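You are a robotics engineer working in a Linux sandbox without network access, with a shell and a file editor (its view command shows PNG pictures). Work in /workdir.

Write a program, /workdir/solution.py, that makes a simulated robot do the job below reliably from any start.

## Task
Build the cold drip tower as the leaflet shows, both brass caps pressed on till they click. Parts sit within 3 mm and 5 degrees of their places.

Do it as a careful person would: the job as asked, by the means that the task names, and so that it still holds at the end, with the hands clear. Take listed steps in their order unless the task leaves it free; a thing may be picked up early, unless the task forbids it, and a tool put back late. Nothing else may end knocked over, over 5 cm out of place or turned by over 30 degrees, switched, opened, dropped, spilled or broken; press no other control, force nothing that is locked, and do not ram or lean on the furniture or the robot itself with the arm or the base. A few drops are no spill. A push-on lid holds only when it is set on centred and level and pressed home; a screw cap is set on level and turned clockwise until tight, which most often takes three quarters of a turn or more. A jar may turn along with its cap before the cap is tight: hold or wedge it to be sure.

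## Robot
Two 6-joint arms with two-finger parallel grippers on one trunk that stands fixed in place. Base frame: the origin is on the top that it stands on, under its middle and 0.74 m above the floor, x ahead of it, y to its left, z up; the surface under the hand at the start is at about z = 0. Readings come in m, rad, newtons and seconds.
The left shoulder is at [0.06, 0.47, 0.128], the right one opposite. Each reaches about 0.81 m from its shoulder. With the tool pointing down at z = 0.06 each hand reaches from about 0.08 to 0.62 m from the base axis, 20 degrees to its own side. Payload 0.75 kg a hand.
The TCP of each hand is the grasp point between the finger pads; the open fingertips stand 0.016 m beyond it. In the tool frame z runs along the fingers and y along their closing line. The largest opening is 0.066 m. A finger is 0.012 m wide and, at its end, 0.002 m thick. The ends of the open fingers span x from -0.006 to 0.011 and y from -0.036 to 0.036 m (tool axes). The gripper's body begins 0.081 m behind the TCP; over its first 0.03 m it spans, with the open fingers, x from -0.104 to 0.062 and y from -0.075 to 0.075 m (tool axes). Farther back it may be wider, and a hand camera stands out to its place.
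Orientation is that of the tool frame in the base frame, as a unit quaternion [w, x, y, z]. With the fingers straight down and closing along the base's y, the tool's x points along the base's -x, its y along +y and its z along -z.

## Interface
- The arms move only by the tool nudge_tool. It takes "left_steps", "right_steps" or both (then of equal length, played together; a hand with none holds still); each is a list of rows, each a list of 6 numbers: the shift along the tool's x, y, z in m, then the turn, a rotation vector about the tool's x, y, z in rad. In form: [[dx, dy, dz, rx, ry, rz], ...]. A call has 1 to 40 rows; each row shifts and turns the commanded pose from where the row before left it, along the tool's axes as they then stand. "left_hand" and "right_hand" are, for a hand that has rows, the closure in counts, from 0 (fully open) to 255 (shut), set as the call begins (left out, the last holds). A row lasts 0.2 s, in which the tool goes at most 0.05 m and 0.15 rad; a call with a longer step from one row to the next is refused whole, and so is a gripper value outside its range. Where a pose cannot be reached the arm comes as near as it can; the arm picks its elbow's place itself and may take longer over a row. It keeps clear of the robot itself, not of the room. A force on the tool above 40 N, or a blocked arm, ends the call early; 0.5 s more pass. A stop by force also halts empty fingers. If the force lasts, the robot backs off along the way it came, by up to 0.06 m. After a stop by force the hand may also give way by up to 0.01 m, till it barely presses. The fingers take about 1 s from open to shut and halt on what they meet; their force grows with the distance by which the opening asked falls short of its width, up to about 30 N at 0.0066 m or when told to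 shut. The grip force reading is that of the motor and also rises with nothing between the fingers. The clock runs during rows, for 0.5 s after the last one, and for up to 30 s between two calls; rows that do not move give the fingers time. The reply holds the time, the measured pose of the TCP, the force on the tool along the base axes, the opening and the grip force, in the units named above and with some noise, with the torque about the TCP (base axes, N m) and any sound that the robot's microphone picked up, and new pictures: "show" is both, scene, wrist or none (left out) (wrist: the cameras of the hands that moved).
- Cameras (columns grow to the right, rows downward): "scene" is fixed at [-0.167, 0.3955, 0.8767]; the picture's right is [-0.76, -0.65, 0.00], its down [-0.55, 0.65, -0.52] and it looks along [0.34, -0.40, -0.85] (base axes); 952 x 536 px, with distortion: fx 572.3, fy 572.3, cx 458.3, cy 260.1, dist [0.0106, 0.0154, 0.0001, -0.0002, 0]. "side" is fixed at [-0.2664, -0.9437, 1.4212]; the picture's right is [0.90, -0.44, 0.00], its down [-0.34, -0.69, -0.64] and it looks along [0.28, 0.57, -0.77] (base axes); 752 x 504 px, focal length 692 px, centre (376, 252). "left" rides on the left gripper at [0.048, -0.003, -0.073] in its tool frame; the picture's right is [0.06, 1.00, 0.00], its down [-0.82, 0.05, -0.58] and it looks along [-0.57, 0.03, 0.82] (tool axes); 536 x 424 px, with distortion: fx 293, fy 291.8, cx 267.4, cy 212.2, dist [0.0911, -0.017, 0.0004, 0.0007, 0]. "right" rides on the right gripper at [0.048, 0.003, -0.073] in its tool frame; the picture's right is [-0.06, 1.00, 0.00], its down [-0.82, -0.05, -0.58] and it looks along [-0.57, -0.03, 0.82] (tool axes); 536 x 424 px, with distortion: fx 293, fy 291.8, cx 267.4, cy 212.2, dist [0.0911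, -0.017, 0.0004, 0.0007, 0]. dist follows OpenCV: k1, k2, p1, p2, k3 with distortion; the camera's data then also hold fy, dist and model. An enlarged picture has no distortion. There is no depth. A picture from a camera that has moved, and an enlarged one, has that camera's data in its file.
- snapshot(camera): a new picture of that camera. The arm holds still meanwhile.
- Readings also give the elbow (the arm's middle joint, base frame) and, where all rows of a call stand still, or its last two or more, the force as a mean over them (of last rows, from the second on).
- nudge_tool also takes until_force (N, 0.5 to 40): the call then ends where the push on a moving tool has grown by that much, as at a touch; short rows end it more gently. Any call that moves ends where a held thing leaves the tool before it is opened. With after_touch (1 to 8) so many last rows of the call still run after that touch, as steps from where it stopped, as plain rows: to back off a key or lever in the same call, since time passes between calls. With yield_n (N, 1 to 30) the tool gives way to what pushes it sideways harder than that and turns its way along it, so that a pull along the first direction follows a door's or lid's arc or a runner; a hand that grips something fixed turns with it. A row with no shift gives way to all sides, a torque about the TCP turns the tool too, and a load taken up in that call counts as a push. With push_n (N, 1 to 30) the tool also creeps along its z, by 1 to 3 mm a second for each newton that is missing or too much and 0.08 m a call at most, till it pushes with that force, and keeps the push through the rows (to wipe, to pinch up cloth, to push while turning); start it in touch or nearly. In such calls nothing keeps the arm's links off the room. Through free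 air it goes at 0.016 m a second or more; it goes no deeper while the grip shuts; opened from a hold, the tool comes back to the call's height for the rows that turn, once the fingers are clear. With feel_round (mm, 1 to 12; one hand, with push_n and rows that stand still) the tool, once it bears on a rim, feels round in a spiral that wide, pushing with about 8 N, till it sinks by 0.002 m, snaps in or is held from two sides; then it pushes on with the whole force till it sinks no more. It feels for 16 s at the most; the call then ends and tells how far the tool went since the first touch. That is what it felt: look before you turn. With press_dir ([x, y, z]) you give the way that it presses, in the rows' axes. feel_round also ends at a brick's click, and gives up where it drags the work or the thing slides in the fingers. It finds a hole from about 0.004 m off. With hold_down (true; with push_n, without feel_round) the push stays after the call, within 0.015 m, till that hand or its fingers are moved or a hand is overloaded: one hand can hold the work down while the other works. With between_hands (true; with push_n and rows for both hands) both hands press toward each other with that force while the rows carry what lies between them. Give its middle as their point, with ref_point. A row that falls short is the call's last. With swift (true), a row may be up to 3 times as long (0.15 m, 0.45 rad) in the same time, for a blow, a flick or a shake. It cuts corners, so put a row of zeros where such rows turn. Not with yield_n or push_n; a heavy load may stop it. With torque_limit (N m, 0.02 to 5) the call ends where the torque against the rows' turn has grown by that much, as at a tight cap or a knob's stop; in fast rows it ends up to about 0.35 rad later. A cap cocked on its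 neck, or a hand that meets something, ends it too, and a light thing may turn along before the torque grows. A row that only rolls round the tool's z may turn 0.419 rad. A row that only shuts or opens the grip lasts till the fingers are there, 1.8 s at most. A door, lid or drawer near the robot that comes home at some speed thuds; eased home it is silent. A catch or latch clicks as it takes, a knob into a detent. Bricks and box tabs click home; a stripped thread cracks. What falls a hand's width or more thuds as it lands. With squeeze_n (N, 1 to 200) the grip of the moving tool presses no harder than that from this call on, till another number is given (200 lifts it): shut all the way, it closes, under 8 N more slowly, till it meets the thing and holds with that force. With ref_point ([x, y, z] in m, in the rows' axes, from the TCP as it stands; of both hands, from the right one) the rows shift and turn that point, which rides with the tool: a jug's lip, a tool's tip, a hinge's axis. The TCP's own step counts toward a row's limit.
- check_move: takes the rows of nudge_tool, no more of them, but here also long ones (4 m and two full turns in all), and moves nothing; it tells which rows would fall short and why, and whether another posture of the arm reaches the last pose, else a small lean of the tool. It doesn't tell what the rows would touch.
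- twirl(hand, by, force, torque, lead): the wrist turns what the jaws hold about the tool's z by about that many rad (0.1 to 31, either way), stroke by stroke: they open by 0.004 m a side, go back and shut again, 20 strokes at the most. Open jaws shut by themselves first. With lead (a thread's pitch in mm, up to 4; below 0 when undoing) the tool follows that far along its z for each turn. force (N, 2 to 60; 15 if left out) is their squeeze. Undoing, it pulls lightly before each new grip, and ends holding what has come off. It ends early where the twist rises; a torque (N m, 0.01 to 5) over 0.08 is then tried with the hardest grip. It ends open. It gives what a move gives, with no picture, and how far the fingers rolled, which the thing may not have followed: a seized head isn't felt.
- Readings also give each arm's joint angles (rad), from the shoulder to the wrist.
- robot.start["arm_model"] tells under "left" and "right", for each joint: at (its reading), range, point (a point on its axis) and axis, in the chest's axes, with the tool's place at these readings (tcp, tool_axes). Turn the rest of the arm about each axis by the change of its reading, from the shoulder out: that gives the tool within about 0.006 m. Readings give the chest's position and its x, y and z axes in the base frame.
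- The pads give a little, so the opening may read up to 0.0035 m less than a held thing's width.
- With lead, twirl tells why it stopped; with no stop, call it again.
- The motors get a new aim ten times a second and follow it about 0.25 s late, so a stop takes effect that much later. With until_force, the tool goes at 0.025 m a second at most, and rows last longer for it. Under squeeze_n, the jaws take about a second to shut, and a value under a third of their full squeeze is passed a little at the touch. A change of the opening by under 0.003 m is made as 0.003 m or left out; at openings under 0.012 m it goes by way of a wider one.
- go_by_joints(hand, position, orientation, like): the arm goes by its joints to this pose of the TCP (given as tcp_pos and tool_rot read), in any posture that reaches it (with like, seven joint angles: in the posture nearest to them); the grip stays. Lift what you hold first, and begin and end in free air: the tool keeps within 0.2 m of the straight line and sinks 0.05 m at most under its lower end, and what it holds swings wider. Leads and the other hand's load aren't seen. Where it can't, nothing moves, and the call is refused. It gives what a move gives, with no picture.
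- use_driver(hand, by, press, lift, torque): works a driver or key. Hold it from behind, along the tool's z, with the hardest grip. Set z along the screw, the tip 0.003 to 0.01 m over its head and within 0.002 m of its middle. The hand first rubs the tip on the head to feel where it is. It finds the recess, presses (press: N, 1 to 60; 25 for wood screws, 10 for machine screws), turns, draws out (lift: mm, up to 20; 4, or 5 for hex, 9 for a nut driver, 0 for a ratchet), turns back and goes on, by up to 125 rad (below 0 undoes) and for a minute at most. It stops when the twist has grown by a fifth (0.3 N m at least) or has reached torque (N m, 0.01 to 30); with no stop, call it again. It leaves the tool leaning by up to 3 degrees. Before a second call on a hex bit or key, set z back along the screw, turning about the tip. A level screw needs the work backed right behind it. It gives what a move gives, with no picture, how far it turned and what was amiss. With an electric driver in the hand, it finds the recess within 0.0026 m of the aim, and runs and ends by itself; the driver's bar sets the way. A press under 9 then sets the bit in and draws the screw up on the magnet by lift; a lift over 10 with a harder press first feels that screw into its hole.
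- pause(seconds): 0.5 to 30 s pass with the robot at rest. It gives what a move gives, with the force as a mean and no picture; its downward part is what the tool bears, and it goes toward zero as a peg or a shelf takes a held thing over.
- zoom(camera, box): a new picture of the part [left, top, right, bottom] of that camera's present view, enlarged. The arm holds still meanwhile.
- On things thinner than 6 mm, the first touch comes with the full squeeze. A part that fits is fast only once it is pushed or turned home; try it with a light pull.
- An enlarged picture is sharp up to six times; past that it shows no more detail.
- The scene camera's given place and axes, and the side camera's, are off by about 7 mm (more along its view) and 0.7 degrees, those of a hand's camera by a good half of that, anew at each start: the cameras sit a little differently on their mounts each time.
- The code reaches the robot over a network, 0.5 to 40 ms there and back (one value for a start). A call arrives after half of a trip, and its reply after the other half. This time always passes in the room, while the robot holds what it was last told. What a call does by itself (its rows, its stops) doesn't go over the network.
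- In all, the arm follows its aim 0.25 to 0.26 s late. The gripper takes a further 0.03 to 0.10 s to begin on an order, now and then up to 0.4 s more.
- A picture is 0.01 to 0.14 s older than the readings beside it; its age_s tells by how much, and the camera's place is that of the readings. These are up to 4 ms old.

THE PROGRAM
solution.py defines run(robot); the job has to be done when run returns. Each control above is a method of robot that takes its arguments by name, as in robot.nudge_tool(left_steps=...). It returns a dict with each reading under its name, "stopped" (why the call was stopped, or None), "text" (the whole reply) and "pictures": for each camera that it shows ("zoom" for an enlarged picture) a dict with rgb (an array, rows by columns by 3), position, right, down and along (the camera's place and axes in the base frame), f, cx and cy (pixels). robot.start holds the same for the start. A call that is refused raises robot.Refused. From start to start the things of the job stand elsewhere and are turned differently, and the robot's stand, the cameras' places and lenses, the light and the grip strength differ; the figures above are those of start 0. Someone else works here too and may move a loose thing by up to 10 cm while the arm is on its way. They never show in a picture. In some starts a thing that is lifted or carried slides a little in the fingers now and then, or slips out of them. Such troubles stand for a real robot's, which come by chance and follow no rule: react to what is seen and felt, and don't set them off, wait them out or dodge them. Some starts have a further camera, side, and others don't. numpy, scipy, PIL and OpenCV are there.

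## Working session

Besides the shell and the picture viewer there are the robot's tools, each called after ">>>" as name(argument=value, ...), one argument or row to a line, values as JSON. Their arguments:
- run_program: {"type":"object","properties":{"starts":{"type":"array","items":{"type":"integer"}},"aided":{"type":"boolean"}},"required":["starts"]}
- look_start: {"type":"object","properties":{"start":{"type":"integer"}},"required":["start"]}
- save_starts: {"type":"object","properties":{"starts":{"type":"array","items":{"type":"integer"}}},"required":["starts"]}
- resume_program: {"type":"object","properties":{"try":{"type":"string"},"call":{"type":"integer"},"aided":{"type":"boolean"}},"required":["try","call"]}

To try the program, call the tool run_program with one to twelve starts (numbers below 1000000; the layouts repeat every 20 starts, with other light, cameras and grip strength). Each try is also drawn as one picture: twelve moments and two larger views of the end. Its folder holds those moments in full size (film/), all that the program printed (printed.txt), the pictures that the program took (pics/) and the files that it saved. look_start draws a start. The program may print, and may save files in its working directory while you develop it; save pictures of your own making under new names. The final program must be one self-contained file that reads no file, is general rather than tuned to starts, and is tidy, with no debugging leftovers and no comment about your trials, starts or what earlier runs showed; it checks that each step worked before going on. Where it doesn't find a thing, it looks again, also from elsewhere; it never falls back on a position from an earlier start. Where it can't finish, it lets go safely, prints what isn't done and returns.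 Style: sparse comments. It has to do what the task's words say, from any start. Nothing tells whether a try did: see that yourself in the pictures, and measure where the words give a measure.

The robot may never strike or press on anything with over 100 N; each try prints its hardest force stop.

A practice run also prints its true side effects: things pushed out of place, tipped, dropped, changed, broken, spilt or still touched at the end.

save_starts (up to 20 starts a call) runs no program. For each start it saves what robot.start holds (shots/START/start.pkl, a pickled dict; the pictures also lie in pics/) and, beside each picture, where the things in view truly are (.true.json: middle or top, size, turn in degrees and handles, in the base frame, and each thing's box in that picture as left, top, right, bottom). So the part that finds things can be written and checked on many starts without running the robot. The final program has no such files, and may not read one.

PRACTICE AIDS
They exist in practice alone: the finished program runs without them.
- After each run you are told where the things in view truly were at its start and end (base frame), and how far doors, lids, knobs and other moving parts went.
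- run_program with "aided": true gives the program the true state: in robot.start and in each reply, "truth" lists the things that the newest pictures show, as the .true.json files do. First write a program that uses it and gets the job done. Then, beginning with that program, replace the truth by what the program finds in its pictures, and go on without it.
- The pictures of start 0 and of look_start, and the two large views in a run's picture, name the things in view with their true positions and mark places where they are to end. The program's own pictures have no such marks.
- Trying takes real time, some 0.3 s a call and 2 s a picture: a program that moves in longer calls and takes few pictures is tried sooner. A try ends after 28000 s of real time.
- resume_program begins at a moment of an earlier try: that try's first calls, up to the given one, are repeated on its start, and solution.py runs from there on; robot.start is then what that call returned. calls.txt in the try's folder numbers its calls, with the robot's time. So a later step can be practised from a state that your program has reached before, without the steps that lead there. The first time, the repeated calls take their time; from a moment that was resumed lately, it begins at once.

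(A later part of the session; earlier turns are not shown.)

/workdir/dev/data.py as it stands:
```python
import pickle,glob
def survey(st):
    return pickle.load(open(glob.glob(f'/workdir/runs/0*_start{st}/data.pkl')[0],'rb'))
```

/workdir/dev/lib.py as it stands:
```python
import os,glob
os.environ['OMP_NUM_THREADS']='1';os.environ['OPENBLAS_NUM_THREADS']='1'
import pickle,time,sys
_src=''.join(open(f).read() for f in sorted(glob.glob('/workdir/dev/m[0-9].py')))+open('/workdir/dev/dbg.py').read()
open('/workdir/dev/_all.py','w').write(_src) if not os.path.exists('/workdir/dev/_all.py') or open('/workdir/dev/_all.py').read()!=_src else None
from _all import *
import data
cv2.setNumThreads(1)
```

```bash
cd /workdir; cat dev/m6.py
```

```text
# Keeping track of the parts

PARTS = ['deck', 'deck', 'blue lid', 'white lid', 'black lid', 'dark post', 'dark post', 'glass', 'chamber',
         'plunger', 'needle', 'pale post', 'pale post', 'cap', 'cap', 'carafe']
# What stands on each board to hold the posts and the needle, and where, in mm
HOLDERS = [('left', 'peg', 30, 30), ('left', 'peg', 30, 90), ('right', 'peg', 30, -30), ('right', 'peg', 30, -90),
           ('right', 'ring', 30, 40)]
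# Place, heading and tilt of the left tool; the right one mirrors them
SURVEY = [(0.37, 0.13, 0.27, 1.5, -0.2), (0.2, 0.4, 0.2, -0.2, -0.1), (0.17, 0.31, 0.25, -1.3, -0.1),
          (0.26, 0.17, 0.22, -1.4, -0.1), (0.26, 0.16, 0.2, -1.1, 0.4), (0.39, 0.19, 0.26, -1.8, -0.1),
          (0.41, 0.15, 0.25, -2.9, -0.2), (0.3, 0.32, 0.22, -1.9, 0.4), (0.33, 0.3, 0.26, -1.7, -0.1),
          (0.38, 0.47, 0.27, -1.9, -0.1), (0.36, 0.49, 0.21, -1.6, 0.0)]


def survey_posture(hand, x, y, z, heading, tilt):
    side = SIDE[hand]
    return inverse(side, pointing([x, -side * y - 0.02 * (side > 0), z], -side * heading, tilt))


def upright(T):
    """The pose turned upright about its origin, by the least angle."""
    turn = np.cross(T[:3, 2], UP)
    return pose(T[:3, 3], rot(turn / (norm(turn) + 1e-12) * np.arctan2(norm(turn), T[2, 2])) @ T[:3, :3])


def lean(T):
    return np.degrees(np.arccos(np.clip(T[2, 2], -1, 1)))


def jiggle(thing, shift, turn):
    return spread(shift, [turn, turn, turn * bool(thing.shape.slabs)])


class Scout(Rig):
    def survey(self, lower):
        """Calibrates the arms and finds the things; tells whether that went well."""
        World.__init__(self)
        views = []
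        for k, station in enumerate(np.subtract(SURVEY, [0, 0, lower, 0, 0])):
            self.follow({h: swing(arm.side, [arm.q, survey_posture(h, *station)]) for h, arm in self.arms.items()})
            for hand in SIDE:
                self.put((hand, k), LOCAL)
            views += self.snap(SIDE, {hand: (hand, k) for hand in SIDE})
        for hand in SIDE:
            self.calibrate(hand, [view for view in views if view.hand == hand])
        found = self.locate(views)
        for key in itertools.product(SIDE, range(len(SURVEY))):
            self.drop(key)
        return found

    def locate(self, views):
        self.base, boards = Thing('base'), {hand: Thing('board') for hand in SIDE}
        if not self.register(self.base, views):
            return False
        voxels, middle = self.voxels(views), self.where(self.base)[1, 3]
        for hand, board in boards.items():
            rating, T = self.find(board, views, voxels, lambda cells: (middle - cells[..., 1]) * SIDE[hand] > 0.1)
            if rating < LIKELY / 2:
                return False
            T = pose(T[:3, 3] * [1, 1, 0], about(2, np.arctan(T[1, 0] / T[0, 0])))
            self.set(board, T, spread([3, 3, 0], [0, 0, 1]))
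        for hand, kind, x, y in HOLDERS:
            self.set(Thing(kind), pose(np.array([x, y, 10]) * MM), spread([1, 1, 0], 0), boards[hand])
        leaflet, middle = Thing('leaflet'), sum(self.where(board)[:3, 3] for board in boards.values()) / 2
        self.set(leaflet, pose(middle + [0.232, 0.005, 0.133], about(1, -np.pi / 3)), spread([8, 10, 8], [0.5, 2, 0.5]))
        self.shake(self.sights(views, [leaflet]), self.P, tries=400)
        self.accept(self.fit(views, [*boards.values(), leaflet, self.base])[0])
        self.gather(views, LIKELY)
        self.stale = bool(self.missing())
        return len(self.missing()) < 3

    def lose(self, thing):
        self.forget(thing)
        self.stale = True

    def missing(self):
        kinds = list(PARTS)
        for thing in self.things:
            if thing.kind in kinds:
                kinds.remove(thing.kind)
        return kinds

    def loose(self, kinds=GRIPS):
        return [thing for thing in self.things if thing.parent is None and thing.kind in kinds]

    def tower(self):
        return [self.base] + [thing for thing in self.things if thing.parent is self.base]

    def gather(self, views, least, seats=()):
        """Finds the missing parts: on the table, on the base and the decks, or on one of the seats."""
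        levels = [0] + [self.where(t)[2, 3] + t.shape.slabs[-1][1][2] - 5 * MM for t in self.tower() if t.shape.slabs]
        voxels, base, found = functools.cache(lambda level: self.voxels(views, level)), inv(self.where(self.base)), []

        def on_tower(cells):
            return (abs(apply(base, cells)[..., :2]) < [0.105, 0.055]).all(-1)

        for thing in map(Thing, self.missing()):
            best = max([(0, None)] + [self.probe(thing, views, T) for kind, T in seats if kind == thing.kind], key=first)
            for level in levels:
                if best[0] < SURE:
                    best = max(best, self.find(thing, views, voxels(level), on_tower if level else None), key=first)
            if best[0] > least:
                self.set(thing, best[1], jiggle(thing, 3, 4))
                self.recheck(thing, views, jiggle(thing, 2, 2))
                found.append(thing)
        self.accept(self.fit(views, self.things)[0])
        for thing in found:
            self.settle(thing)

    def sweep(self, hand):
        """Pictures of the whole table, from places that differ each time."""
        views = []
        for station in SURVEY:
            varied = station + self.rng.normal(0, [0.015, 0.015, 0, 0.1, 0.05], (12, 5))
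            varied[:, 2] += np.linspace(0, 0.12, 12)
            q = np.array([survey_posture(hand, *row) for row in varied])
            q = q[np.isfinite(strain(q))]
            for goal in q[self.room(*self.balls(hand, q, OPEN)).min(-1) > 25 * MM][:1]:
                self.travel(hand, goal, OPEN)
                views += self.look([hand])
        return views

    def circle(self, hand):
        """Pictures of the tower's top and foot from several sides."""
        views, top = [], max(self.where(t)[2, 3] + t.shape.height for t in self.tower())
        self.travel(other(hand), rest_posture(other(hand)))
        for height, turn in ((top - 0.02, -1), (top - 0.02, 1), (top / 2, 0)):
            target, away = self.where(self.base)[:3, 3] + UP * height, about(2, turn)[:2, 1] * SIDE[hand]
            post = self.lookout(hand, target, self.bulk(other(hand)), lambda bearings: 3 * bearings @ away)
            if post is not None:
                self.travel(hand, post, OPEN)
                views += self.look([hand])
        return views

    def rescan(self, hand, seats):
        """Looks again, keeping high, and finds anew what is not where it was."""
        views, self.floor = [], 0.125
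        try:
            for way, hand, least in ((self.sweep, hand, SURE), (self.circle, hand, SURE),
                                     (self.circle, other(hand), SURE), (self.sweep, other(hand), LIKELY)):
                views += way(hand)
                self.seen = self.fit(views, self.things)[1]
                if not self.present(self.base):
                    self.relocate(views)
                for thing in self.loose():
                    if not self.present(thing):
                        self.forget(thing)
                self.gather(views, least, seats)
                if not self.missing():
                    break
            self.stale = False
        finally:
            self.floor = 0

    def relocate(self, views):
        before = self.where(self.base)
        T = self.where(self.base) if self.register(self.base, views) else before
        self.set(self.base, max(spins(self.base, T), key=lambda S: S[:3, 0] @ before[:3, 0]), spread([2, 2, 0], [0, 0, 1]))

    def pin_down(self, thing, T, shift, turn):
        """Takes it as measured that the thing has this pose on its parent; the spreads are in the parent's axes."""
        i, A = self.span[thing], adjoint(pose(R=T[:3, :3].T))
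        gain = self.P[:, i] @ np.linalg.inv(self.P[np.ix_(i, i)] + A @ spread(shift, turn) @ A.T)
        self.x = self.x + gain @ (untwist(inv(thing.origin) @ T) - self.x[i])
        self.accept(self.P - gain @ self.P[i])

    def settle(self, thing):
        """A thing that seems to rest on the table or a board does so exactly."""
        T = self.where(thing)
        T = upright(T) if lean(T) < 3 else T
        low = apply(T, thing.shape.skin)[:, 2].min()
        floor = 10 * MM * (low > 5 * MM)
        if abs(low - floor) < 3 * MM:
            self.pin_down(thing, shifted(T, UP * (floor - low)), [99, 99, 0.2], [0.3, 0.3, 99] if lean(T) < 3 else 99)
```

```bash
cd /workdir; cat dev/m7.py; cat dev/build.py dev/hooks.py
```

```text
# Handling a part

STIFFNESS = np.array([200, 200, 350, 60, 130, 60])


class Hands(Scout):
    def holds(self, hand, thing):
        return -(10 if thing.kind == 'needle' else 5) < self.arms[hand].opening / MM - GRIPS[thing.kind][0] < 2.5

    def attach(self, hand, thing):
        """The closed fingers have centred the thing between them."""
        H = inv(self.tcp(hand)) @ self.where(thing)
        pad = np.array([4, 0, 16 - GRIPS[thing.kind][2]]) * MM
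        held = apply(inv(H), pad) * [bool(thing.shape.slabs), 0, 1]
        if thing.shape.slabs:
            turn = np.cross(H[:3, 1], [0, np.sign(H[1, 1]), 0])
        else:
            turn = np.cross(H[:3, 2], H[:3, 2] * [1, 0, 1])
            H = H @ pose(R=about(2, np.arctan2(-H[1, 0], H[1, 1])))
        R = rot(turn) @ H[:3, :3]
        H = pose(apply(H, held) * [1, 0, 1] - R @ held, R)
        A = adjoint(inv(H) @ pose(pad))
        self.set(thing, H, A @ spread([1.2, 0.5, 1.2], [1, 2.5, 1]) @ A.T, hand)
        self.arms[hand].load = thing

    def watch(self, hand, hands=SIDE):
        """Looks, and allows for the held thing having slid between the fingers."""
        thing = self.arms[hand].load
        A = adjoint(inv(self.where(thing)) @ pose([0.004, 0, 0.01]))
        self.look(hands, [(thing, A @ spread([3, 0.5, 3], [1.5, 8, 1.5]) @ A.T)])

    def take(self, hand, thing, G):
        planned = self.where(thing)
        self.travel(hand, self.solve(hand, backed(planned @ G, [BACK, 0])), OPEN)
        for distance, doubt in ((22 * MM, 3), (0, 1.5)):
            self.look([hand], [(thing, jiggle(thing, doubt, doubt))])
            if not self.present(thing, least=0.55 if thing.kind == 'deck' else 0.3):
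                self.lose(thing)
                raise Trouble(f'the {thing.kind} is not where it was')
            if norm(apply(self.where(thing), thing.shape.middle) - apply(planned, thing.shape.middle)) > 6 * MM:
                raise Trouble(f'the {thing.kind} has shifted')
            self.settle(thing)
            self.glide(hand, backed(self.where(thing) @ G, [distance])[0], 8 * MM if distance else 5 * MM,
                       **jaws(hand, gaping(thing.kind)))
        for allowed in (1.2, 1.6, 2.2, 3.5):
            if norm(gap(self.tcp(hand), self.where(thing) @ G)[:3]) < allowed * MM:
                break
            self.glide(hand, self.where(thing) @ G)
        else:
            raise Trouble(f'the hand does not get to the {thing.kind}')
        self.grip(hand, 0)
        if not self.holds(hand, thing):
            self.lose(thing)
            raise Trouble(f'the {thing.kind} is not in the grip')
        self.taken = self.where(thing), self.tcp(hand)
        self.attach(hand, thing)
        self.glide(hand, shifted(self.tcp(hand), UP * RISE))

    def offset(self, hand, seat):
        """Pose of the held thing from its seat."""
        return inv(seat) @ self.tcp(hand) @ self.where(self.arms[hand].load)

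    def over(self, hand, seat, spots):
        """Poses of the tool that hold the thing upright at these spots over its seat."""
        thing, R = self.arms[hand].load, upright(self.offset(hand, seat))[:3, :3]
        if thing.shape.slabs:
            R = about(2, np.pi * (R[0, 0] < 0))
        return seat @ pose(spots, R) @ inv(self.where(thing))

    def steer(self, hand, seat, height, **options):
        self.glide(hand, self.over(hand, seat, UP * height), 5 * MM, **options)
        return self.offset(hand, seat)[2, 3]

    def stir(self, hand, seat, height, radius):
        """Bears down lightly while going round in a circle."""
        angles = np.linspace(0, 2 * np.pi, 9)[1:] + self.rng.uniform(0, 2 * np.pi)
        spots = np.r_[np.c_[radius * np.cos(angles), radius * np.sin(angles), np.full(8, height)], [UP * height]]
        self.follow({hand: self.solve(hand, self.over(hand, seat, spots))}, learn=False)
        return self.offset(hand, seat)[2, 3]

    def sink(self, hand, seat, gate, height):
        """Lowers the held thing through a gate to this height over its seat, feeling round where it catches."""
        now, tries = self.offset(hand, seat)[2, 3], 0
        while now > height + (1.2 if tries < 2 else 2.5) * MM and tries < 7:
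            if tries == 3:
                self.watch(hand)
                now = self.offset(hand, seat)[2, 3]
            before, stride = now, 6 * MM if now > gate - 3 * MM else 10 * MM
            if tries:
                now = self.stir(hand, seat, max(now - 3.5 * MM, height - 2 * MM), (0.4 + 0.4 * tries) * MM)
            else:
                now = self.steer(hand, seat, max(now - stride, height - 1.5 * MM), learn=False)
            tries = 0 if now < before - 1.5 * MM else tries + 1
        return now < height + 3.5 * MM

    def press(self, hand, seat):
        """Pushes the held cap down from the shoulder till it clicks, with each joint braced for its share."""
        arm = self.arms[hand]
        q, levers, height = arm.q, -jacobian(arm.side, arm.q)[2], self.offset(hand, seat)[2, 3]
        way = np.eye(6)[1]
        for force in (6, 11, 16, 21, 26, 31):
            if not self.clicked:
                self.send({hand: arm.rows([q + arm.lag(q, way) + way * height / levers[1] + force * levers / STIFFNESS])})
        arm.way = np.zeros(6)
        self.send({hand: arm.rows(np.linspace(arm.aim, arm.q + arm.lag(arm.q, arm.way), 4)[1:])})

    def release(self, hand, parent=None):
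        arm, thing = self.arms[hand], self.arms[hand].load
        T = self.tcp(hand) @ self.where(thing)
        self.grip(hand, min(GRIPS[thing.kind][0] * MM + 12 * MM, OPEN))
        arm.load = None
        self.set(thing, inv(self.where(parent)) @ T if parent else T, jiggle(thing, 1.5, 2), parent)
        with contextlib.suppress(Trouble):
            self.glide(hand, backed(self.tcp(hand), [BACK])[0], 12 * MM)

    def posture(self, hand, goals, entry):
        """The best pose of the tool for setting the held thing on the first goal it can, and the postures round it."""
        thing = self.arms[hand].load
        for goal in goals:
            places = spins(thing, goal) @ inv(self.where(thing))
            tolls = self.place_toll(hand, thing, places, entry)
            if np.isfinite(tolls.min()):
                T = places[tolls.argmin()]
                return T, self.solve(hand, np.concatenate([raised(T, [entry + RISE, 0]), backed(T, [BACK])]))
        raise Trouble(f'there is no way to set down the {thing.kind}')

    def refuges(self, thing):
        """Where to put the held thing back: as it stood, on a free place, or as it now lies in the hand."""
        home, T = self.taken
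        if home[2, 3] < 25 * MM and thing.shape.height < 70 * MM:
            yield home
        yield from itertools.islice(self.havens(thing), 60)
        T = T @ self.where(thing)
        yield shifted(T, UP * (apply(home, thing.shape.skin)[:, 2].min() - apply(T, thing.shape.skin)[:, 2].min()))

    def set_down(self, hand, goals):
        thing = self.arms[hand].load
        self.watch(hand, [hand])
        T, q = self.posture(hand, (shifted(goal, UP * 2 * MM) for goal in goals), 0)
        goal = T @ self.where(thing)
        self.travel(hand, q)
        self.watch(hand, [hand])
        for height, learn in ((8 * MM, True), (-3 * MM, False)):
            self.glide(hand, shifted(goal, UP * height) @ inv(self.where(thing)), 5 * MM, learn=learn)
        self.release(hand)
        self.look([hand], [(thing, jiggle(thing, 3, 4))])
        if not self.present(thing):
            self.lose(thing)

    def rise(self, hand, height):
        """Goes straight up, or as nearly so as the arm can."""
        T, side = self.tcp(hand), SIDE[hand]
        inward = (shoulder(side) - T[:3, 3]) * [1, 1, 0]
        for share, drift in itertools.product((1, 0.5), (0, 0.5, 1.5)):
            goal = shifted(T, share * height * (UP + drift * inward))
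            if np.isfinite(strain(self.solve(hand, goal))):
                return self.glide(hand, goal)

    def recover(self, hand):
        """Puts back what the hand holds and lifts it clear."""
        arm = self.arms[hand]
        for attempt in range(5):
            with contextlib.suppress(Trouble):
                if arm.load:
                    self.grip(hand, 0)
                if arm.load and self.holds(hand, arm.load) and attempt < 3:
                    self.rise(hand, 70 * MM)
                    self.set_down(hand, self.refuges(arm.load))
                elif arm.load:
                    self.lose(arm.load)
                    arm.load = None
                self.grip(hand, max(arm.opening, 30 * MM))
                return self.rise(hand, max(0.15 - self.tcp(hand)[2, 3], 40 * MM))


# The job

# Kind, distance from the middle, height of the seat, what centres it, and the heights over the seat at which it enters
STEPS = [
    ('carafe', 0, 14, 'base', [6]),
    ('white lid', 0, 68, 'carafe', [6]),
    ('dark post', 72, 20, 'base', [13]),
    ('deck', 0, 104, 'dark post', [23]),
    ('chamber', 0, 102, 'deck', [12]),
    ('plunger', 0, 118, 'chamber', [38]),
    ('black lid', 0, 150, 'chamber', [22, 6]),
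    ('pale post', 72, 114, 'dark post', [13]),
    ('deck', 0, 184, 'pale post', [23]),
    ('cap', 72, 194, 'pale post', [13]),
    ('glass', 0, 182, 'deck', [12]),
    ('needle', 0, 178, 'glass', [64, 8]),
    ('blue lid', 0, 236, 'glass', [24, 6]),
]


class Slot:
    """A place in the tower."""

    def __init__(self, kind, x, z, carriers, gates):
        self.kind, self.carriers, self.gates = kind, carriers, np.array(gates) * MM
        self.spot, self.thing = np.array([x, 0, z]) * MM, None


class Job(Hands):
    def lay_out(self):
        """The slots in the leaflet's order; of a pair, the one farther from the parts comes first."""
        slots, base = [], self.where(self.base)
        for kind, x, z, carrier, gates in STEPS:
            near = shoulder(-np.sign(sum(self.where(t)[1, 3] for t in self.things if t.kind == kind)))
            far = 1 if base[:3, 0] @ (base[:3, 3] - near) > 0 else -1
            for side in (far, -far)[:1 + bool(x)]:
                under = [s for s in slots if s.kind == carrier and s.spot[0] * side * x >= 0]
                slots.append(Slot(kind, side * x, z, under[-1 - (kind == 'deck'):], gates))
        return slots

    def seat(self, slot):
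        """Where the slot's part belongs, as the parts under it stand."""
        base = self.where(self.base)
        tops = np.array([apply(inv(base) @ self.where(s.thing), UP * s.thing.shape.height) for s in slot.carriers])
        spot, yaw = slot.spot.copy(), 0
        if slot.carriers:
            spot[:2] = tops[:, :2].mean(0)
        if len(slot.carriers) == 2:
            yaw = np.arctan((tops[0, 1] - tops[1, 1]) / (tops[0, 0] - tops[1, 0]))
        return base @ pose(spot, about(2, yaw))

    def choose(self, slot):
        """The part for a slot, the hand and grip, and a stopover if there is no direct way."""
        parts, seat, entry = self.loose([slot.kind]), self.seat(slot), slot.gates[0]
        if not parts:
            raise Trouble('it is not seen')
        options = [(*self.grasp(part, self.where(part), seat, entry), None) for part in parts]
        costs = np.array([option[0] for option in options])
        if slot.kind == 'deck' and len(parts) == 2:
            upper = shifted(seat, UP * 80 * MM)
            costs += [min(self.grasp(part, self.where(part), upper, entry)[0], 20) for part in parts[::-1]]
        if not np.isfinite(costs).any():
            options = [self.stopover(part, seat, entry) for part in parts]
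            costs = np.array([option[0] for option in options])
        if not np.isfinite(costs).any():
            for part in parts:
                self.lose(part)
            raise Trouble('there is no way to take it')
        return parts[costs.argmin()], *options[costs.argmin()][1:]

    def carry(self, hand, slot):
        """Brings the held thing over its slot, and the other hand's camera beside it."""
        T, q = self.posture(hand, [self.seat(slot)], slot.gates[0])
        target = self.seat(slot)[:3, 3] + UP * slot.gates[-1]
        bearing = ((T @ mount(SIDE[hand]))[:3, 3] - target)[:2]
        post = self.lookout(other(hand), target, self.bulk(hand, np.r_[q, [self.arms[hand].q]]),
                            lambda bearings: 2.5 * (bearings @ bearing / norm(bearing) + 0.35) ** 2)
        self.travel(other(hand), rest_posture(other(hand)) if post is None else post, OPEN)
        self.travel(hand, q)
        self.watch(hand)
        if not self.present(*self.tower()):
            self.stale = True
            raise Trouble('the tower is not where it was')

    def insert(self, hand, slot):
        cap, self.clicked = slot.kind == 'cap', False
        for above in (14 * MM, 5 * MM):
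            self.steer(hand, self.seat(slot), slot.gates[0] + above)
        try:
            for gate, height in zip(slot.gates, list(slot.gates[1:] + 5 * MM) + [3 * MM * cap]):
                self.watch(hand)
                if not self.sink(hand, self.seat(slot), gate, height):
                    raise Trouble('it does not go in')
            if cap:
                self.press(hand, self.seat(slot))
        except Trouble:
            if not (cap and self.clicked):
                raise
        if cap and not self.clicked:
            raise Trouble('it does not click')

    def centre(self, hand, slot):
        """Slides a vessel, which has play in its deck, onto the tower's axis."""
        self.watch(hand)
        place = self.where(self.base) @ pose(slot.spot)
        for _ in range(3):
            if norm(self.offset(hand, place)[:2, 3]) > 0.7 * MM:
                self.steer(hand, place, 0.3 * MM)

    def sits(self, slot, thing):
        E = inv(self.seat(slot)) @ self.where(thing)
        return abs(E[2, 3]) < 2 * MM and norm(E[:2, 3]) < 4 * MM and lean(E) < 3.5

    def adopt(self, slot, thing):
        """Counts the thing as built in; from now on it goes with the base."""
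        base, seat = inv(self.where(self.base)), self.seat(slot)
        if thing.parent is None:
            self.set(thing, base @ self.where(thing), jiggle(thing, 1, 1), self.base)
        T = base @ seat @ pose(R=upright(inv(seat) @ self.where(thing))[:3, :3])
        self.pin_down(thing, T, [0.7, 0.7, 0.2], [0.15, 0.15, 99])
        slot.thing = thing

    def inspect(self, slot, thing):
        for part in self.tower()[1:]:
            self.loosen(part, jiggle(part, [0.3, 0.3, 0.05], 0.1))
        self.look(SIDE, [(thing, jiggle(thing, 2, 3))])
        if slot.kind == 'cap' or (self.present(thing) and self.sits(slot, thing)):
            return self.adopt(slot, thing)
        if self.present(thing):
            self.set(thing, self.where(thing), jiggle(thing, 1, 1))
        else:
            self.lose(thing)
        raise Trouble('it does not sit right')

    def fill(self, slot):
        """One go at building a part in; it may end with the part at a stopover."""
        if self.stale or not self.loose([slot.kind]):
            self.rescan(self.hand, [(slot.kind, self.seat(slot))])
        for thing in self.loose([slot.kind]):
            if slot.kind != 'cap' and self.sits(slot, thing):
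                return self.adopt(slot, thing)
        thing, self.hand, G, stopover = self.choose(slot)
        self.take(self.hand, thing, G)
        if stopover is not None:
            return self.set_down(self.hand, [stopover])
        self.carry(self.hand, slot)
        self.insert(self.hand, slot)
        if slot.kind in ('chamber', 'glass'):
            self.centre(self.hand, slot)
        self.release(self.hand, self.base)
        self.inspect(slot, thing)

    def build(self):
        """Builds the tower; returns the kinds of the parts that are not in place."""
        self.hand = 'left'
        if not any(self.survey(lower) for lower in (0, 0.02, 0.04)):
            raise Trouble('the base and the parts are not seen')
        self.slots = self.lay_out()
        for slot in self.slots:
            self.shunned = []
            for _ in range(10):
                try:
                    if slot.thing is None:
                        self.fill(slot)
                except Trouble as trouble:
                    print(f'{slot.kind}: {trouble}')
                    self.shunned.append({hand: arm.q for hand, arm in self.arms.items()})
                    self.recover(self.hand)
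            if slot.thing is None:
                break
        return self.review()

    def review(self):
        """Looks the tower over and takes the hands away."""
        views = []
        for hand in SIDE:
            with contextlib.suppress(Trouble):
                views += self.circle(hand)
        for hand in SIDE:
            with contextlib.suppress(Trouble):
                self.travel(hand, rest_posture(hand))
        self.seen = self.fit(views, self.things)[1]
        return [slot.kind for slot in self.slots if slot.thing is None or not self.present(slot.thing, least=0.2)]


def run(robot):
    job = Job(robot)
    try:
        undone = job.build()
        print('Not in place: ' + ', '.join(undone) if undone else 'The tower is built and both caps have clicked.')
    except (Trouble, robot.Refused) as trouble:
        print(f'The tower is not finished: {trouble}')
        with contextlib.suppress(robot.Refused):
            job.recover(job.hand)
import sys,glob
o=dict(RESUME=None,LAST=99,KEEP=True,DROP=0,KINDS=None); o.update({a.split('=')[0]:eval(a.split('=',1)[1]) for a in sys.argv[1:]})
src=''.join(open(f).read() for f in sorted(glob.glob('/workdir/dev/m[0-9].py')))
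open('/workdir/dev/live.py','w').write(src+''.join(f'\n{k}={v!r}' for k,v in o.items())+open('/workdir/dev/hooks.py').read())
open('/workdir/solution.py','w').write('''import os,sys
os.environ['OMP_NUM_THREADS']=os.environ['OPENBLAS_NUM_THREADS']='1'
def run(robot):
    import shutil; shutil.copy('/workdir/dev/live.py','live.py'); sys.path.insert(0,os.getcwd())
    import live; live.run(robot)
''')

# ---- development hooks
import pickle,time,os,traceback
_L=open('log.txt','w'); _N=[0]
def log(*a): print(*a,file=_L,flush=True)
def f1(v,k=1e3): return '['+' '.join(f'{x*k:.1f}' for x in np.ravel(v))+']'
class Spy:
    def __init__(s,r): s.r=r; s.start=r.start; s.n=0; s.Refused=r.Refused
    def __getattr__(s,name):
        def f(**k):
            s.n+=1; r=getattr(s.r,name)(**k)
            snd=[l for l in r.get('text','').split('\n') if any(w in l.lower() for w in ('sound','click','thud','heard','left the','slip','out of reach'))]
            if snd or r.get('stopped'): log('   !!',s.n,name,r.get('stopped'),snd,*[r.get(h+'_joint angles') for h in SIDE if h+' hand out' in r.get('text','')])
            return r
        return f
def wrap(cls,name,before=None,after=None):
    f=getattr(cls,name)
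    def g(self,*a,**k):
        if before: before(self,*a,**k)
        r=f(self,*a,**k)
        if after: after(self,r,*a,**k)
        return r
    setattr(cls,name,g)
def _look(self,views,hands,doubts=()):
    _N[0]+=1; cur=getattr(self,'cur',None); txt=''
    ims=[]
    for v in views:
        im=(255*(cv2.resize(np.ascontiguousarray(v.rgb[:,:,::-1]),None,fx=1.5,fy=1.5,interpolation=cv2.INTER_CUBIC)/255.)**0.7).astype(np.uint8)
        for s in self.seen:
            if s.view is v:
                for p in (s.u+.5)*1.5-.5: cv2.circle(im,(int(p[0]*8),int(p[1]*8)),5,(0,255,0) if s.support>0.25 else (0,0,255),-1,cv2.LINE_AA,3)
        ims.append(im)
    cv2.imwrite(f'l{_N[0]:03d}.jpg',np.hstack(ims),[1,88])
    if KEEP: pickle.dump((self.x,self.P,self.span,self.things,[(v.hand,cv2.imencode('.png',v.rgb)[1],v.f,v.centre,v.stance,v.whole[::1].tobytes() if 0 else None) for v in views]),open(f'l{_N[0]:03d}.pkl','wb'))
    for h,a in self.arms.items():
        if a.load:
            H=self.where(a.load); txt+=f' inhand {f1(H[:3,3])} ax {f1(H[:3,2],57.3)}'
            if cur is not None: E=self.offset(h,self.seat(cur)); txt+=f' off {f1(E[:3,3])} {f1(E[:2,2],57.3)}' if norm(E[:2,3])<0.03 else ''
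    log(f'  look {_N[0]} c{self.robot.n} t{self.reply["clock"]:.0f}',txt,' '.join(f'{s.view.hand[0]}:{s.thing.kind.replace(" ","")[:6]}{s.support:.2f}' for s in self.seen if s.support<0.25 or (cur is not None and s.thing.kind==cur.kind)))
wrap(Rig,'look',after=_look)
def _steer(self,r,hand,seat,h,*a,**k): E=self.offset(hand,seat); log(f'   {"stir" if a else "steer"} {f1(h)} {f1(a) if a else ""} -> {f1(E[:3,3])} {f1(E[:2,2],57.3)} F {f1(self.reply[hand+"_ft_force"],1)}')
wrap(Job,'steer',after=_steer); wrap(Job,'stir',after=_steer)
wrap(Job,'rescan',before=lambda s,*a:log(' RESCAN',s.missing()),after=lambda s,r,*a:log(' rescanned; missing',s.missing(),[(t.kind,f1(s.where(t)[:3,3]),round(lean(s.where(t)))) for t in s.loose()]))
wrap(Job,'survey',after=lambda s,r,l:log('missing',s.missing(),'base',f1(s.where(s.base)[:3,3]),[(t.kind,f1(s.where(t)[:3,3]),round(lean(s.where(t)))) for t in s.loose() if lean(s.where(t))>3]))
def _take(self,hand,thing,G): log(f' take {hand} {thing.kind} at {f1(self.where(thing)[:3,3])} lean {lean(self.where(thing)):.0f} tilt {np.arccos(np.clip(-G[2,2],-1,1)):.2f}')
wrap(Job,'take',before=_take)
wrap(Job,'attach',after=lambda s,r,h,t: log(f'  gripped width {s.arms[h].opening*1e3:.1f} force {s.reply[h+"_finger_force"]} inhand {f1(s.where(t)[:3,3])} ax {f1(s.where(t)[:3,2],57.3)}'))
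def _fill(self,slot):
    if getattr(self,'cur',None) is not slot:
        self.cur=slot; r=self.robot; self.robot=None; seen=self.seen; self.seen=[]; rep=self.reply; self.reply={k:v for k,v in rep.items() if k!='pictures'}
        pickle.dump((self,_N[0]),open(f'state{self.slots.index(slot)}.pkl','wb')); self.robot=r; self.seen=seen
        log(f'FILL {self.slots.index(slot)} {slot.kind} call {r.n} cpu {time.process_time():.0f}')
    if self.slots.index(slot)>=LAST: raise StopIteration
wrap(Job,'fill',before=_fill)
def sup(s,t):
    S=[x for x in s.seen if x.thing is t]; return np.average([x.support for x in S],weights=[len(x.X) for x in S]) if S else -1
def _sits(s,r,slot,t):
    E=inv(s.seat(slot))@s.where(t)
    if norm(E[:3,3])<0.04: log(' SITS',r,slot.kind,f1(E[:3,3]),round(lean(E),1),f'{sup(s,t):.2f}')
wrap(Job,'sits',after=_sits)
wrap(Job,'review',after=lambda s,r:log('REVIEW',r,' '.join(f'{x.kind[:5]}{sup(s,x.thing):.2f}' for x in s.slots if x.thing)))
wrap(Job,'press',after=lambda s,r,h,seat:log('   pressed',s.clicked,f1(s.offset(h,seat)[:3,3])))
wrap(Job,'lookout',after=lambda s,r,*a:r is None and log('  NO LOOKOUT'))
def _finder(name):
    wrap(Job,name,after=lambda s,r,t,*a:hasattr(s,'slots') and log('   ',name,t.kind,f'{r[0]:.2f}',r[1] is not None and (f1(r[1][:3,3]),round(lean(r[1])))))
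_finder('find'); _finder('probe')
wrap(Job,'centre',after=lambda s,r,h,slot:log('   centred',f1(s.offset(h,s.where(s.base)@pose(slot.spot))[:3,3])))
wrap(Job,'review',after=lambda s,r:log('FINAL',' '.join(f'{x.kind[:5]}{f1(s.where(x.thing)[:2,3]-apply(s.where(s.base),x.spot)[:2])}' for x in s.slots if x.thing and not x.spot[0])))
def _glide(self,r,hand,T,*a,**k):
    g=gap(self.tcp(hand),T)
    if not self.arms[hand].load and norm(g[:3])>1.5*MM: log('    glide gap',f1(g[:3]),f1(g[3:],57.3),'F',f1(self.reply[hand+'_ft_force'],1),'dq',f1(self.solve(hand,T)-self.arms[hand].q),'q',f1(self.arms[hand].q,1),'cmd-q',f1(self.arms[hand].aim-self.arms[hand].q))
wrap(Rig,'glide',after=_glide)
_send=Rig.send; _D=dict(done=set(),at=None)
def _plan(self,hand,thing):
    r=_D.setdefault('rng',np.random.default_rng(int(abs(self.where(self.base)[0,3])*1e7))); k=self.slots.index(self.cur)
    _D['at']=int(r.uniform(2,32)) if k not in _D['done'] and r.uniform()<DROP and (not KINDS or thing.kind in KINDS) else None; _D['done'].add(k)
wrap(Job,'attach',after=lambda s,r,h,t:_plan(s,h,t))
wrap(Job,'insert',before=lambda s,*a:_D.update(at=None))
def _drop(self,rows,rest=1,**o):
    for h,r in rows.items():
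        if _D['at'] is not None and self.arms[h].load:
            if _D['at']<len(r):
                k=_D['at']; _D['at']=None; t=self.arms[h].load
                if k: _send(self,{h:r[:k]},rest=0)
                log('  DROP',t.kind,f1((self.tcp(h)@self.where(t))[:3,3]),'call',self.robot.n)
                _send(self,{h:r[k:k+1]},rest=2,**jaws(h,min(self.arms[h].opening+6*MM,OPEN))); self.relax(h); raise Trouble('dropped')
            _D['at']-=len(r)
    return _send(self,rows,rest,**o)
Rig.send=_drop
_init=Trouble.__init__
def _tr(self,msg): _init(self,msg); log('  TROUBLE',msg[:110])
Trouble.__init__=_tr
_run=run
def run(robot):
    cv2.setNumThreads(1)
    if RESUME:
        def init(job,spy):
            old,_N[0]=pickle.load(open(RESUME[0],'rb')); job.__dict__.update(old.__dict__); job.robot=spy; spy.n=RESUME[1]; job.read(robot.start)
            for t in job.things: t.shape=SHAPES[t.kind]
            job.survey=lambda l:True; job.lay_out=lambda:old.slots
        def getstate(job): return {k:v for k,v in job.__dict__.items() if k not in ('survey','lay_out')}
        Job.__init__=init; Job.__getstate__=getstate
    try: _run(Spy(robot))
    except StopIteration: pass
    except Exception: log(traceback.format_exc()); print(traceback.format_exc()[-300:])
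```

```bash
cd /workdir; ls runs | tail -30; grep -n "FILL\|TROUBLE\|find\|take\|rescanned" runs/025_start91/log.txt | tail -40; echo; grep -n "FILL\|TROUBLE\|find\|take\|rescanned" runs/025_start100/log.txt | tail -40; cat dev/t40.py dev/t59.py dev/t44.py
```

```text
021_start73
021_start76
021_start78
022_start63
023_start71
023_start74
024_start75
024_start79
024_start80
024_start81
024_start82
024_start83
024_start84
024_start85
024_start86
024_start87
024_start88
024_start89
025_start100
025_start101
025_start90
025_start91
025_start92
025_start93
025_start94
025_start95
025_start96
025_start97
025_start98
025_start99
444:    find cap 0.43 ('[236.7 51.5 195.6]', 3)
449:    find cap 0.70 ('[386.1 117.3 11.9]', 91)
450:    find cap 0.07 ('[325.6 -0.3 8.9]', 65)
451:    find cap 0.09 ('[229.2 -10.4 123.1]', 96)
452:    find cap 0.34 ('[238.4 58.9 208.2]', 84)
457:    find cap 0.68 ('[384.5 116.9 10.1]', 81)
458:    find cap 0.05 ('[321.3 10.1 9.3]', 103)
459:    find cap 0.07 ('[227.4 56.1 121.2]', 88)
460:    find cap 0.30 ('[237.7 66.3 206.0]', 90)
473:    find cap 0.74 ('[385.1 117.1 8.8]', 79)
474:    find cap 0.08 ('[328.5 17.7 25.1]', 117)
475:    find cap 0.12 ('[298.7 -84.0 108.9]', 38)
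476:    find cap 0.26 ('[236.6 51.3 194.9]', 1)
477: rescanned; missing [] [('blue lid', '[270.8 -330.4 9.5]', 1), ('glass', '[270.8 -220.7 10.4]', 0), ('needle', '[332.6 -378.4 10.0]', 0), ('cap', '[385.4 117.7 9.5]', 89)]
478:  TROUBLE there is no way to take it
493:    find cap 0.74 ('[385.9 116.1 9.6]', 86)
494:    find cap 0.14 ('[275.0 -124.3 42.0]', 161)
495:    find cap 0.10 ('[237.8 26.6 134.6]', 77)
496:    find cap 0.37 ('[229.2 41.0 207.9]', 102)
501:    find cap 0.75 ('[385.6 115.7 7.2]', 84)
502: rescanned; missing [] [('blue lid', '[270.7 -330.5 9.5]', 1), ('glass', '[270.8 -220.8 10.5]', 0), ('needle', '[332.5 -378.5 10.1]', 0), ('cap', '[385.3 118.1 9.6]', 91)]
503:  TROUBLE there is no way to take it
518:    find cap 0.72 ('[385.0 116.3 7.5]', 77)
519:    find cap 0.10 ('[241.6 -68.5 21.3]', 48)
520:    find cap 0.31 ('[234.1 -34.5 120.6]', 103)
521:    find cap 0.20 ('[245.1 38.8 200.0]', 108)
526:    find cap 0.70 ('[386.1 116.3 9.4]', 86)
527:    find cap 0.11 ('[240.8 -51.1 24.1]', 7)
528:    find cap 0.08 ('[219.5 47.7 113.6]', 115)
529:    find cap 0.15 ('[239.1 57.0 200.8]', 85)
534:    find cap 0.73 ('[385.3 117.0 9.4]', 81)
535:    find cap 0.05 ('[241.0 -60.0 36.7]', 153)
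536:    find cap 0.08 ('[263.4 24.1 136.3]', 82)
537:    find cap 0.12 ('[246.5 54.8 202.3]', 77)
550:    find cap 0.67 ('[386.0 116.1 8.8]', 84)
551:    find cap 0.08 ('[306.4 -6.8 15.6]', 13)
552:    find cap 0.04 ('[299.2 -76.4 130.1]', 166)
553:    find cap 0.18 ('[236.6 48.8 208.7]', 108)
554: rescanned; missing [] [('blue lid', '[270.7 -330.5 9.8]', 1), ('glass', '[270.9 -220.6 10.6]', 0), ('needle', '[332.5 -378.6 10.0]', 0), ('cap', '[385.5 117.8 9.5]', 90)]
555:  TROUBLE there is no way to take it

345: rescanned; missing [] [('deck', '[387.6 263.8 9.7]', 0), ('blue lid', '[242.3 -341.3 9.6]', 1), ('glass', '[219.2 -221.3 10.9]', 0), ('needle', '[292.4 -226.8 10.6]', 0), ('pale post', '[319.4 -371.4 10.5]', 0), ('pale post', '[319.3 -311.7 10.2]', 0), ('cap', '[327.5 -173.6 10.5]', 1), ('cap', '[401.1 104.1 0.1]', 2), ('black lid', '[44.8 330.5 0.9]', 5)]
346:  TROUBLE there is no way to take it
361:    find black lid 0.21 ('[187.5 -63.0 6.9]', 6)
362:    find black lid 0.18 ('[186.0 -65.2 4.7]', 9)
363:    find black lid 0.05 ('[207.0 -104.8 117.8]', 21)
368:    find black lid 0.10 ('[188.0 -62.4 7.2]', 9)
369:    find black lid 0.08 ('[188.6 -62.4 8.1]', 10)
370:    find black lid 0.04 ('[98.7 -16.8 134.7]', 165)
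375:    find black lid 0.72 ('[44.9 330.0 0.3]', 8)
376:    find black lid 0.07 ('[188.2 -61.8 7.8]', 7)
377:    find black lid 0.03 ('[203.7 -9.7 105.4]', 26)
390:    find black lid 0.37 ('[44.4 328.8 -0.7]', 5)
391:    find black lid 0.08 ('[187.4 -62.9 7.3]', 8)
392:    find black lid 0.01 ('[206.0 -117.1 105.8]', 30)
393: rescanned; missing ['black lid'] [('deck', '[387.7 263.9 9.8]', 0), ('blue lid', '[242.6 -341.3 9.7]', 1), ('glass', '[219.4 -221.1 10.6]', 0), ('needle', '[292.5 -226.5 10.5]', 0), ('pale post', '[319.6 -371.4 10.3]', 0), ('pale post', '[319.7 -311.5 10.2]', 0), ('cap', '[327.6 -173.5 10.3]', 1), ('cap', '[401.1 104.0 0.0]', 2)]
394:  TROUBLE it is not seen
409:    find black lid 0.20 ('[187.9 -66.7 5.0]', 10)
410:    find black lid 0.18 ('[187.4 -63.3 7.0]', 9)
411:    find black lid 0.12 ('[122.7 -103.3 115.7]', 29)
412:    find glass 0.00 False
413:    find glass 0.01 ('[196.1 -43.8 36.7]', 54)
414:    find glass 0.10 ('[111.8 -32.6 123.8]', 56)
419:    find black lid 0.15 ('[187.5 -64.0 5.9]', 11)
420:    find black lid 0.12 ('[188.5 -63.5 7.2]', 10)
421:    find black lid 0.04 ('[201.9 -15.6 99.7]', 11)
422:    find glass 0.29 ('[218.9 -220.7 11.5]', 1)
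423:    find glass 0.01 ('[186.1 -43.2 34.8]', 74)
424:    find glass 0.07 ('[252.4 -115.8 111.5]', 15)
429:    find black lid 0.12 ('[188.5 -64.8 6.0]', 12)
430:    find black lid 0.10 ('[188.9 -63.2 7.0]', 10)
431:    find black lid 0.02 ('[204.3 -14.2 105.0]', 14)
432:    find glass 0.27 ('[219.7 -219.2 11.1]', 1)
433:    find glass 0.00 False
434:    find glass 0.05 ('[52.4 -3.4 144.1]', 92)
447:    find black lid 0.11 ('[192.0 -63.9 4.8]', 6)
448:    find black lid 0.06 ('[187.9 -62.8 7.3]', 11)
449:    find black lid 0.04 ('[76.9 -45.2 107.5]', 19)
450:    find glass 0.78 ('[218.8 -220.8 10.5]', 1)
451: rescanned; missing ['black lid'] [('deck', '[387.8 263.9 9.5]', 0), ('blue lid', '[242.3 -341.3 9.7]', 1), ('needle', '[292.4 -226.4 10.4]', 0), ('pale post', '[319.5 -371.5 10.4]', 0), ('pale post', '[319.5 -311.4 10.3]', 0), ('cap', '[327.5 -173.5 10.3]', 1), ('cap', '[401.1 103.9 -0.2]', 1), ('glass', '[219.4 -220.9 10.6]', 0)]
452:  TROUBLE it is not seen
from lib import *
import _all, types
sys.modules['live']=_all
def loadlook(run,n):
    x,P,span,things,vs=pickle.load(open(f'/workdir/runs/{run}/l{n:03d}.pkl','rb'))
    B=World(); B.x,B.prior,B.P,B.span,B.things=x,x.copy(),P,span,things
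    for t in things: t.shape=SHAPES[t.kind]
    views=[]
    for h,png,f,c,stance,_ in vs:
        v=View(h,dict(rgb=cv2.imdecode(png,1),f=f,cx=c[0],cy=c[1]),stance)
        v.whole=cv2.erode((v.rgb.sum(-1)>0).astype(np.uint8),np.ones((9,9),np.uint8))>0
        B.cover(v); views.append(v)
    return B,views
def crop(B,v,thing,pad=10,size=800,things=None,dots=True,X=None):
    s=B.sights([v],[thing],least=1)
    if not s: return np.zeros((size,size,3),np.uint8)
    u=s[0].u
    if X is not None: u=v.project(apply(inv(s[0].camera)@s[0].pose,np.array(X)))
    lo=u.min(0)-pad; hi=u.max(0)+pad; c=(lo+hi)/2; w=(hi-lo).max(); k=size/w
    M=np.array([[k,0,size/2-k*c[0]],[0,k,size/2-k*c[1]]])
    im=cv2.warpAffine(v.rgb[:,:,::-1],M,(size,size),flags=cv2.INTER_CUBIC)
    im=(255*(im/255.)**0.7).astype(np.uint8)
    if dots:
      for q in B.sights([v],things or [thing],least=1):
        for p in q.u@M[:,:2].T+M[:,2]: cv2.circle(im,(int(p[0]*8),int(p[1]*8)),8,(0,255,0),-1,cv2.LINE_AA,3)
    return im
if __name__=='__main__':
    ims=[]
    for n in (5,30):
        B,vs=loadlook('012_start27',n)
        ims+=[crop(B,vs[1],B.things[0])]
    mosaic(ims,2)
# feasibility of fallen parts
from t44 import *
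import collections
rng=np.random.default_rng(int(sys.argv[1])); N=int(sys.argv[2]); R=collections.defaultdict(list); kinds=sys.argv[3:]
def fallen(J,t,way):
    sh=t.shape
    for _ in range(500):
        if way=='up': Rm=about(2,rng.uniform(0,6.3))
        elif way=='down': Rm=about(0,np.pi)
        else: Rm=about(2,rng.uniform(0,6.3))@about(1,np.pi/2+{'plunger':np.radians(18),'needle':np.radians(4.5)}.get(t.kind,0))
        b=J.where(J.base)[:3,3]; T=pose([b[0]+rng.normal(0,.08),b[1]+rng.normal(0,.14),0],Rm)@pose(-sh.middle)
        T=shifted(T,UP*(-apply(T,sh.skin)[:,2].min()))
        if J.air(t,shifted(T,UP*2*MM))<1*MM: T=shifted(T,UP*10*MM)
        if J.air(t,shifted(T,UP*2*MM))>1*MM and J.room(apply(T,sh.skin)+UP*2*MM,0,t).min()>0: return T
for n in range(N):
  for kind,way in [('deck','up'),('dark post','side'),('pale post','side'),('plunger','side'),('needle','side'),('cap','side'),('cap','down'),('glass','side'),('glass','down'),('chamber','side'),('chamber','down'),('carafe','side'),('white lid','up'),('blue lid','up'),('black lid','down')]:
    if kinds and kind.split()[-1] not in kinds: continue
    J=Fake(pickle.load(open(f'/tmp/W{rng.integers(20,40)}.pkl','rb'))); J.slots=J.lay_out(); last=max(k for k,s in enumerate(J.slots) if s.kind==kind)
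    for s in J.slots[:last]:
        t=J.loose([s.kind])[0]; J.set(t,inv(J.where(J.base))@J.seat(s),jiggle(t,1,1),J.base); s.thing=t
    s=J.slots[last]; t=J.loose([kind])[0]; T=fallen(J,t,way); J.set(t,T,jiggle(t,1,1)); t0=time.time()
    try:
        _,h,G,so=J.choose(s); r='d' if so is None else 's'
    except Trouble: r='X'
    R[kind,way].append(r+(str((apply(inv(J.where(J.base))@T,t.shape.middle)[:2]*1e3).round().astype(int).tolist()).replace(' ','') if r=='X' and way!='down' else ''))
    print(kind,way,R[kind,way][-1],round(time.time()-t0),flush=True)
# offline planner test with a perfect fake robot
from lib import *
import _all
LOG=[]
_all.log=lambda *a:None; _all.f1=lambda *a:''; _all.print=lambda *a:LOG.append(' '.join(map(str,a)))
class Fake(Job):
    def __init__(s,B):
        s.__dict__.update(B.__dict__); s.arms={h:Arm(h) for h in SIDE}; s.base=s.things[0]; s.clicked=False; s.seen=[]; s.reply={'left_ft_force':0,'right_ft_force':0}; s.rows=0; s.worst=(1,''); s.stale=False; s.hand='left'
        for h,a in s.arms.items(): a.q=a.aim=survey_posture(h,*SURVEY[-1]); a.opening=OPEN
        for t in s.things: t.shape=SHAPES[t.kind]
        for t in s.loose(): s.settle(t)
    def follow(s,paths,learn=True,**o):
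        for h,p in paths.items():
            a=s.arms[h]; s.rows+=len(p)
            if h+'_hand' in o: a.opening=np.interp(o[h+'_hand'],[0,60,120,180,220,255],[66,50,35,19,10,0])*MM
            a.q=a.aim=p[-1]
    def grip(s,h,o): s.arms[h].opening=o
    def holds(s,h,t): s.arms[h].opening=GRIPS[t.kind][0]*MM; return True
    def look(s,*a): return []
    def press(s,h,seat): s.clicked=True; s.steer(h,seat,0)
    def take(s,h,t,G): LOG.append(f'{t.kind[:4]}{h[0].upper()}{np.arctan2(G[:3,2]@np.cross([0,0,1],G[:3,1])*-1,-G[2,2]):.1f}'); Job.take(s,h,t,G)
    def set_down(s,h,Ts): Ts=list(Ts); T=Ts[0]; LOG.append(f'>{(T[:2,3]*1e3).round()}{lean(T):.0f}'.replace(' ','').replace('.',',')); Job.set_down(s,h,Ts)
    def survey(s,l): return True
    def rescan(s,*a): raise KeyError('rescan')
    def lookout(s,*a):
        r=Job.lookout(s,*a)
        if r is None: LOG.append('!obs')
        return r
if __name__=='__main__':
  for st in [int(x) for x in sys.argv[1:]]:
    J=Fake(pickle.load(open(f'/tmp/W{st}.pkl','rb'))); t0=time.time(); LOG.clear(); J.slots=J.lay_out()
    try:
        LOG.append(str(J.build()))
    except (Trouble,KeyError) as e: LOG.append(f'FAILED {e}')
    out=[]
    for l in LOG:
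        if len(l)>18 and l in out: continue
        out.append(l)
    print(st,' '.join(f'<{l}>' if len(l)>18 else l for l in out),J.rows,round(time.time()-t0),flush=True)
```

```bash
cd /workdir/dev; cat lib.py; ls ../runs/025_start91/*.pkl | tail -3; grep -n "look\|TROUBLE\|RESCAN" ../runs/025_start91/log.txt | sed -n 95,125p | cut -c1-150; grep -n "look\|TROUBLE\|RESCAN\|FILL" ../runs/025_start100/log.txt | sed -n 55,110p | cut -c1-120
```

```text
import os,glob
os.environ['OMP_NUM_THREADS']='1';os.environ['OPENBLAS_NUM_THREADS']='1'
import pickle,time,sys
_src=''.join(open(f).read() for f in sorted(glob.glob('/workdir/dev/m[0-9].py')))+open('/workdir/dev/dbg.py').read()
open('/workdir/dev/_all.py','w').write(_src) if not os.path.exists('/workdir/dev/_all.py') or open('/workdir/dev/_all.py').read()!=_src else None
from _all import *
import data
cv2.setNumThreads(1)
../runs/025_start91/state7.pkl
../runs/025_start91/state8.pkl
../runs/025_start91/state9.pkl
241:  look 89 c387 t596  l:cap0.75
242:  look 90 c389 t601  
243:  look 91 c391 t604  
244:  look 92 c393 t607  l:cap0.50
245:  look 93 c395 t610  
246:  look 94 c397 t613  l:cap0.66
247:  look 95 c399 t616  l:cap0.62
248:  look 96 c401 t620  l:cap0.50
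249:  look 97 c403 t622  l:cap0.37
250:  look 98 c405 t625  
251:  look 99 c407 t627  
257:  look 100 c410 t650  l:cap0.65
258:  look 101 c412 t654  l:cap0.73
259:  look 102 c414 t657  l:peg0.23 l:cap0.42
265:  look 103 c417 t680  r:cap0.68
266:  look 104 c419 t684  r:cap0.56
267:  look 105 c421 t687  r:cap0.53
273:  look 106 c423 t712  
274:  look 107 c425 t718  
275:  look 108 c427 t721  
276:  look 109 c429 t723  
277:  look 110 c431 t726  
278:  look 111 c433 t729  
279:  look 112 c435 t732  
280:  look 113 c437 t736  r:cap0.56
281:  look 114 c439 t739  
282:  look 115 c441 t742  
283:  look 116 c443 t743  
290:  TROUBLE there is no way to take it
291: RESCAN ['cap']
292:  look 117 c447 t781  
124:  look 45 c217 t349  
125:  look 46 c219 t352  l:peg0.21 l:peg0.24
126:  look 47 c221 t354  
127:  look 48 c223 t356  
132:  look 49 c226 t371  
133:  look 50 c228 t374  l:glass0.25
134:  look 51 c230 t376  
139:  look 52 c233 t391  
140:  look 53 c235 t395  
141:  look 54 c237 t398  
146:  look 55 c239 t414  
147:  look 56 c241 t418  
148:  look 57 c243 t422  
149:  look 58 c245 t424  
150:  look 59 c247 t426  
151:  look 60 c249 t429  
152:  look 61 c251 t433  
153:  look 62 c253 t436  
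154:  look 63 c255 t439  
155:  look 64 c257 t441  
156:  look 65 c259 t443  
162:  TROUBLE it is not seen
164: RESCAN ['black lid']
165:  look 66 c263 t461  
166:  look 67 c265 t466  
167:  look 68 c267 t469  
168:  look 69 c269 t471  
169:  look 70 c271 t474  
170:  look 71 c273 t477  
171:  look 72 c275 t480  
172:  look 73 c277 t484  l:peg0.22
173:  look 74 c279 t486  l:peg0.17 l:peg0.18
174:  look 75 c281 t488  
175:  look 76 c283 t490  
180:  look 77 c286 t505  
181:  look 78 c288 t508  l:glass0.20
182:  look 79 c290 t510  
187:  look 80 c293 t524  
188:  look 81 c295 t528  
189:  look 82 c297 t532  
194:  look 83 c299 t547  
195:  look 84 c301 t552  
196:  look 85 c303 t555  
197:  look 86 c305 t557  
198:  look 87 c307 t560  
199:  look 88 c309 t563  
200:  look 89 c311 t566  
201:  look 90 c313 t570  
202:  look 91 c315 t572  
203:  look 92 c317 t575  
204:  look 93 c319 t577  
210:  TROUBLE there is no way to take it
212: RESCAN ['black lid']
213:  look 94 c323 t615  l:peg0.24
214:  look 95 c325 t620  l:peg0.24
215:  look 96 c327 t623  
```

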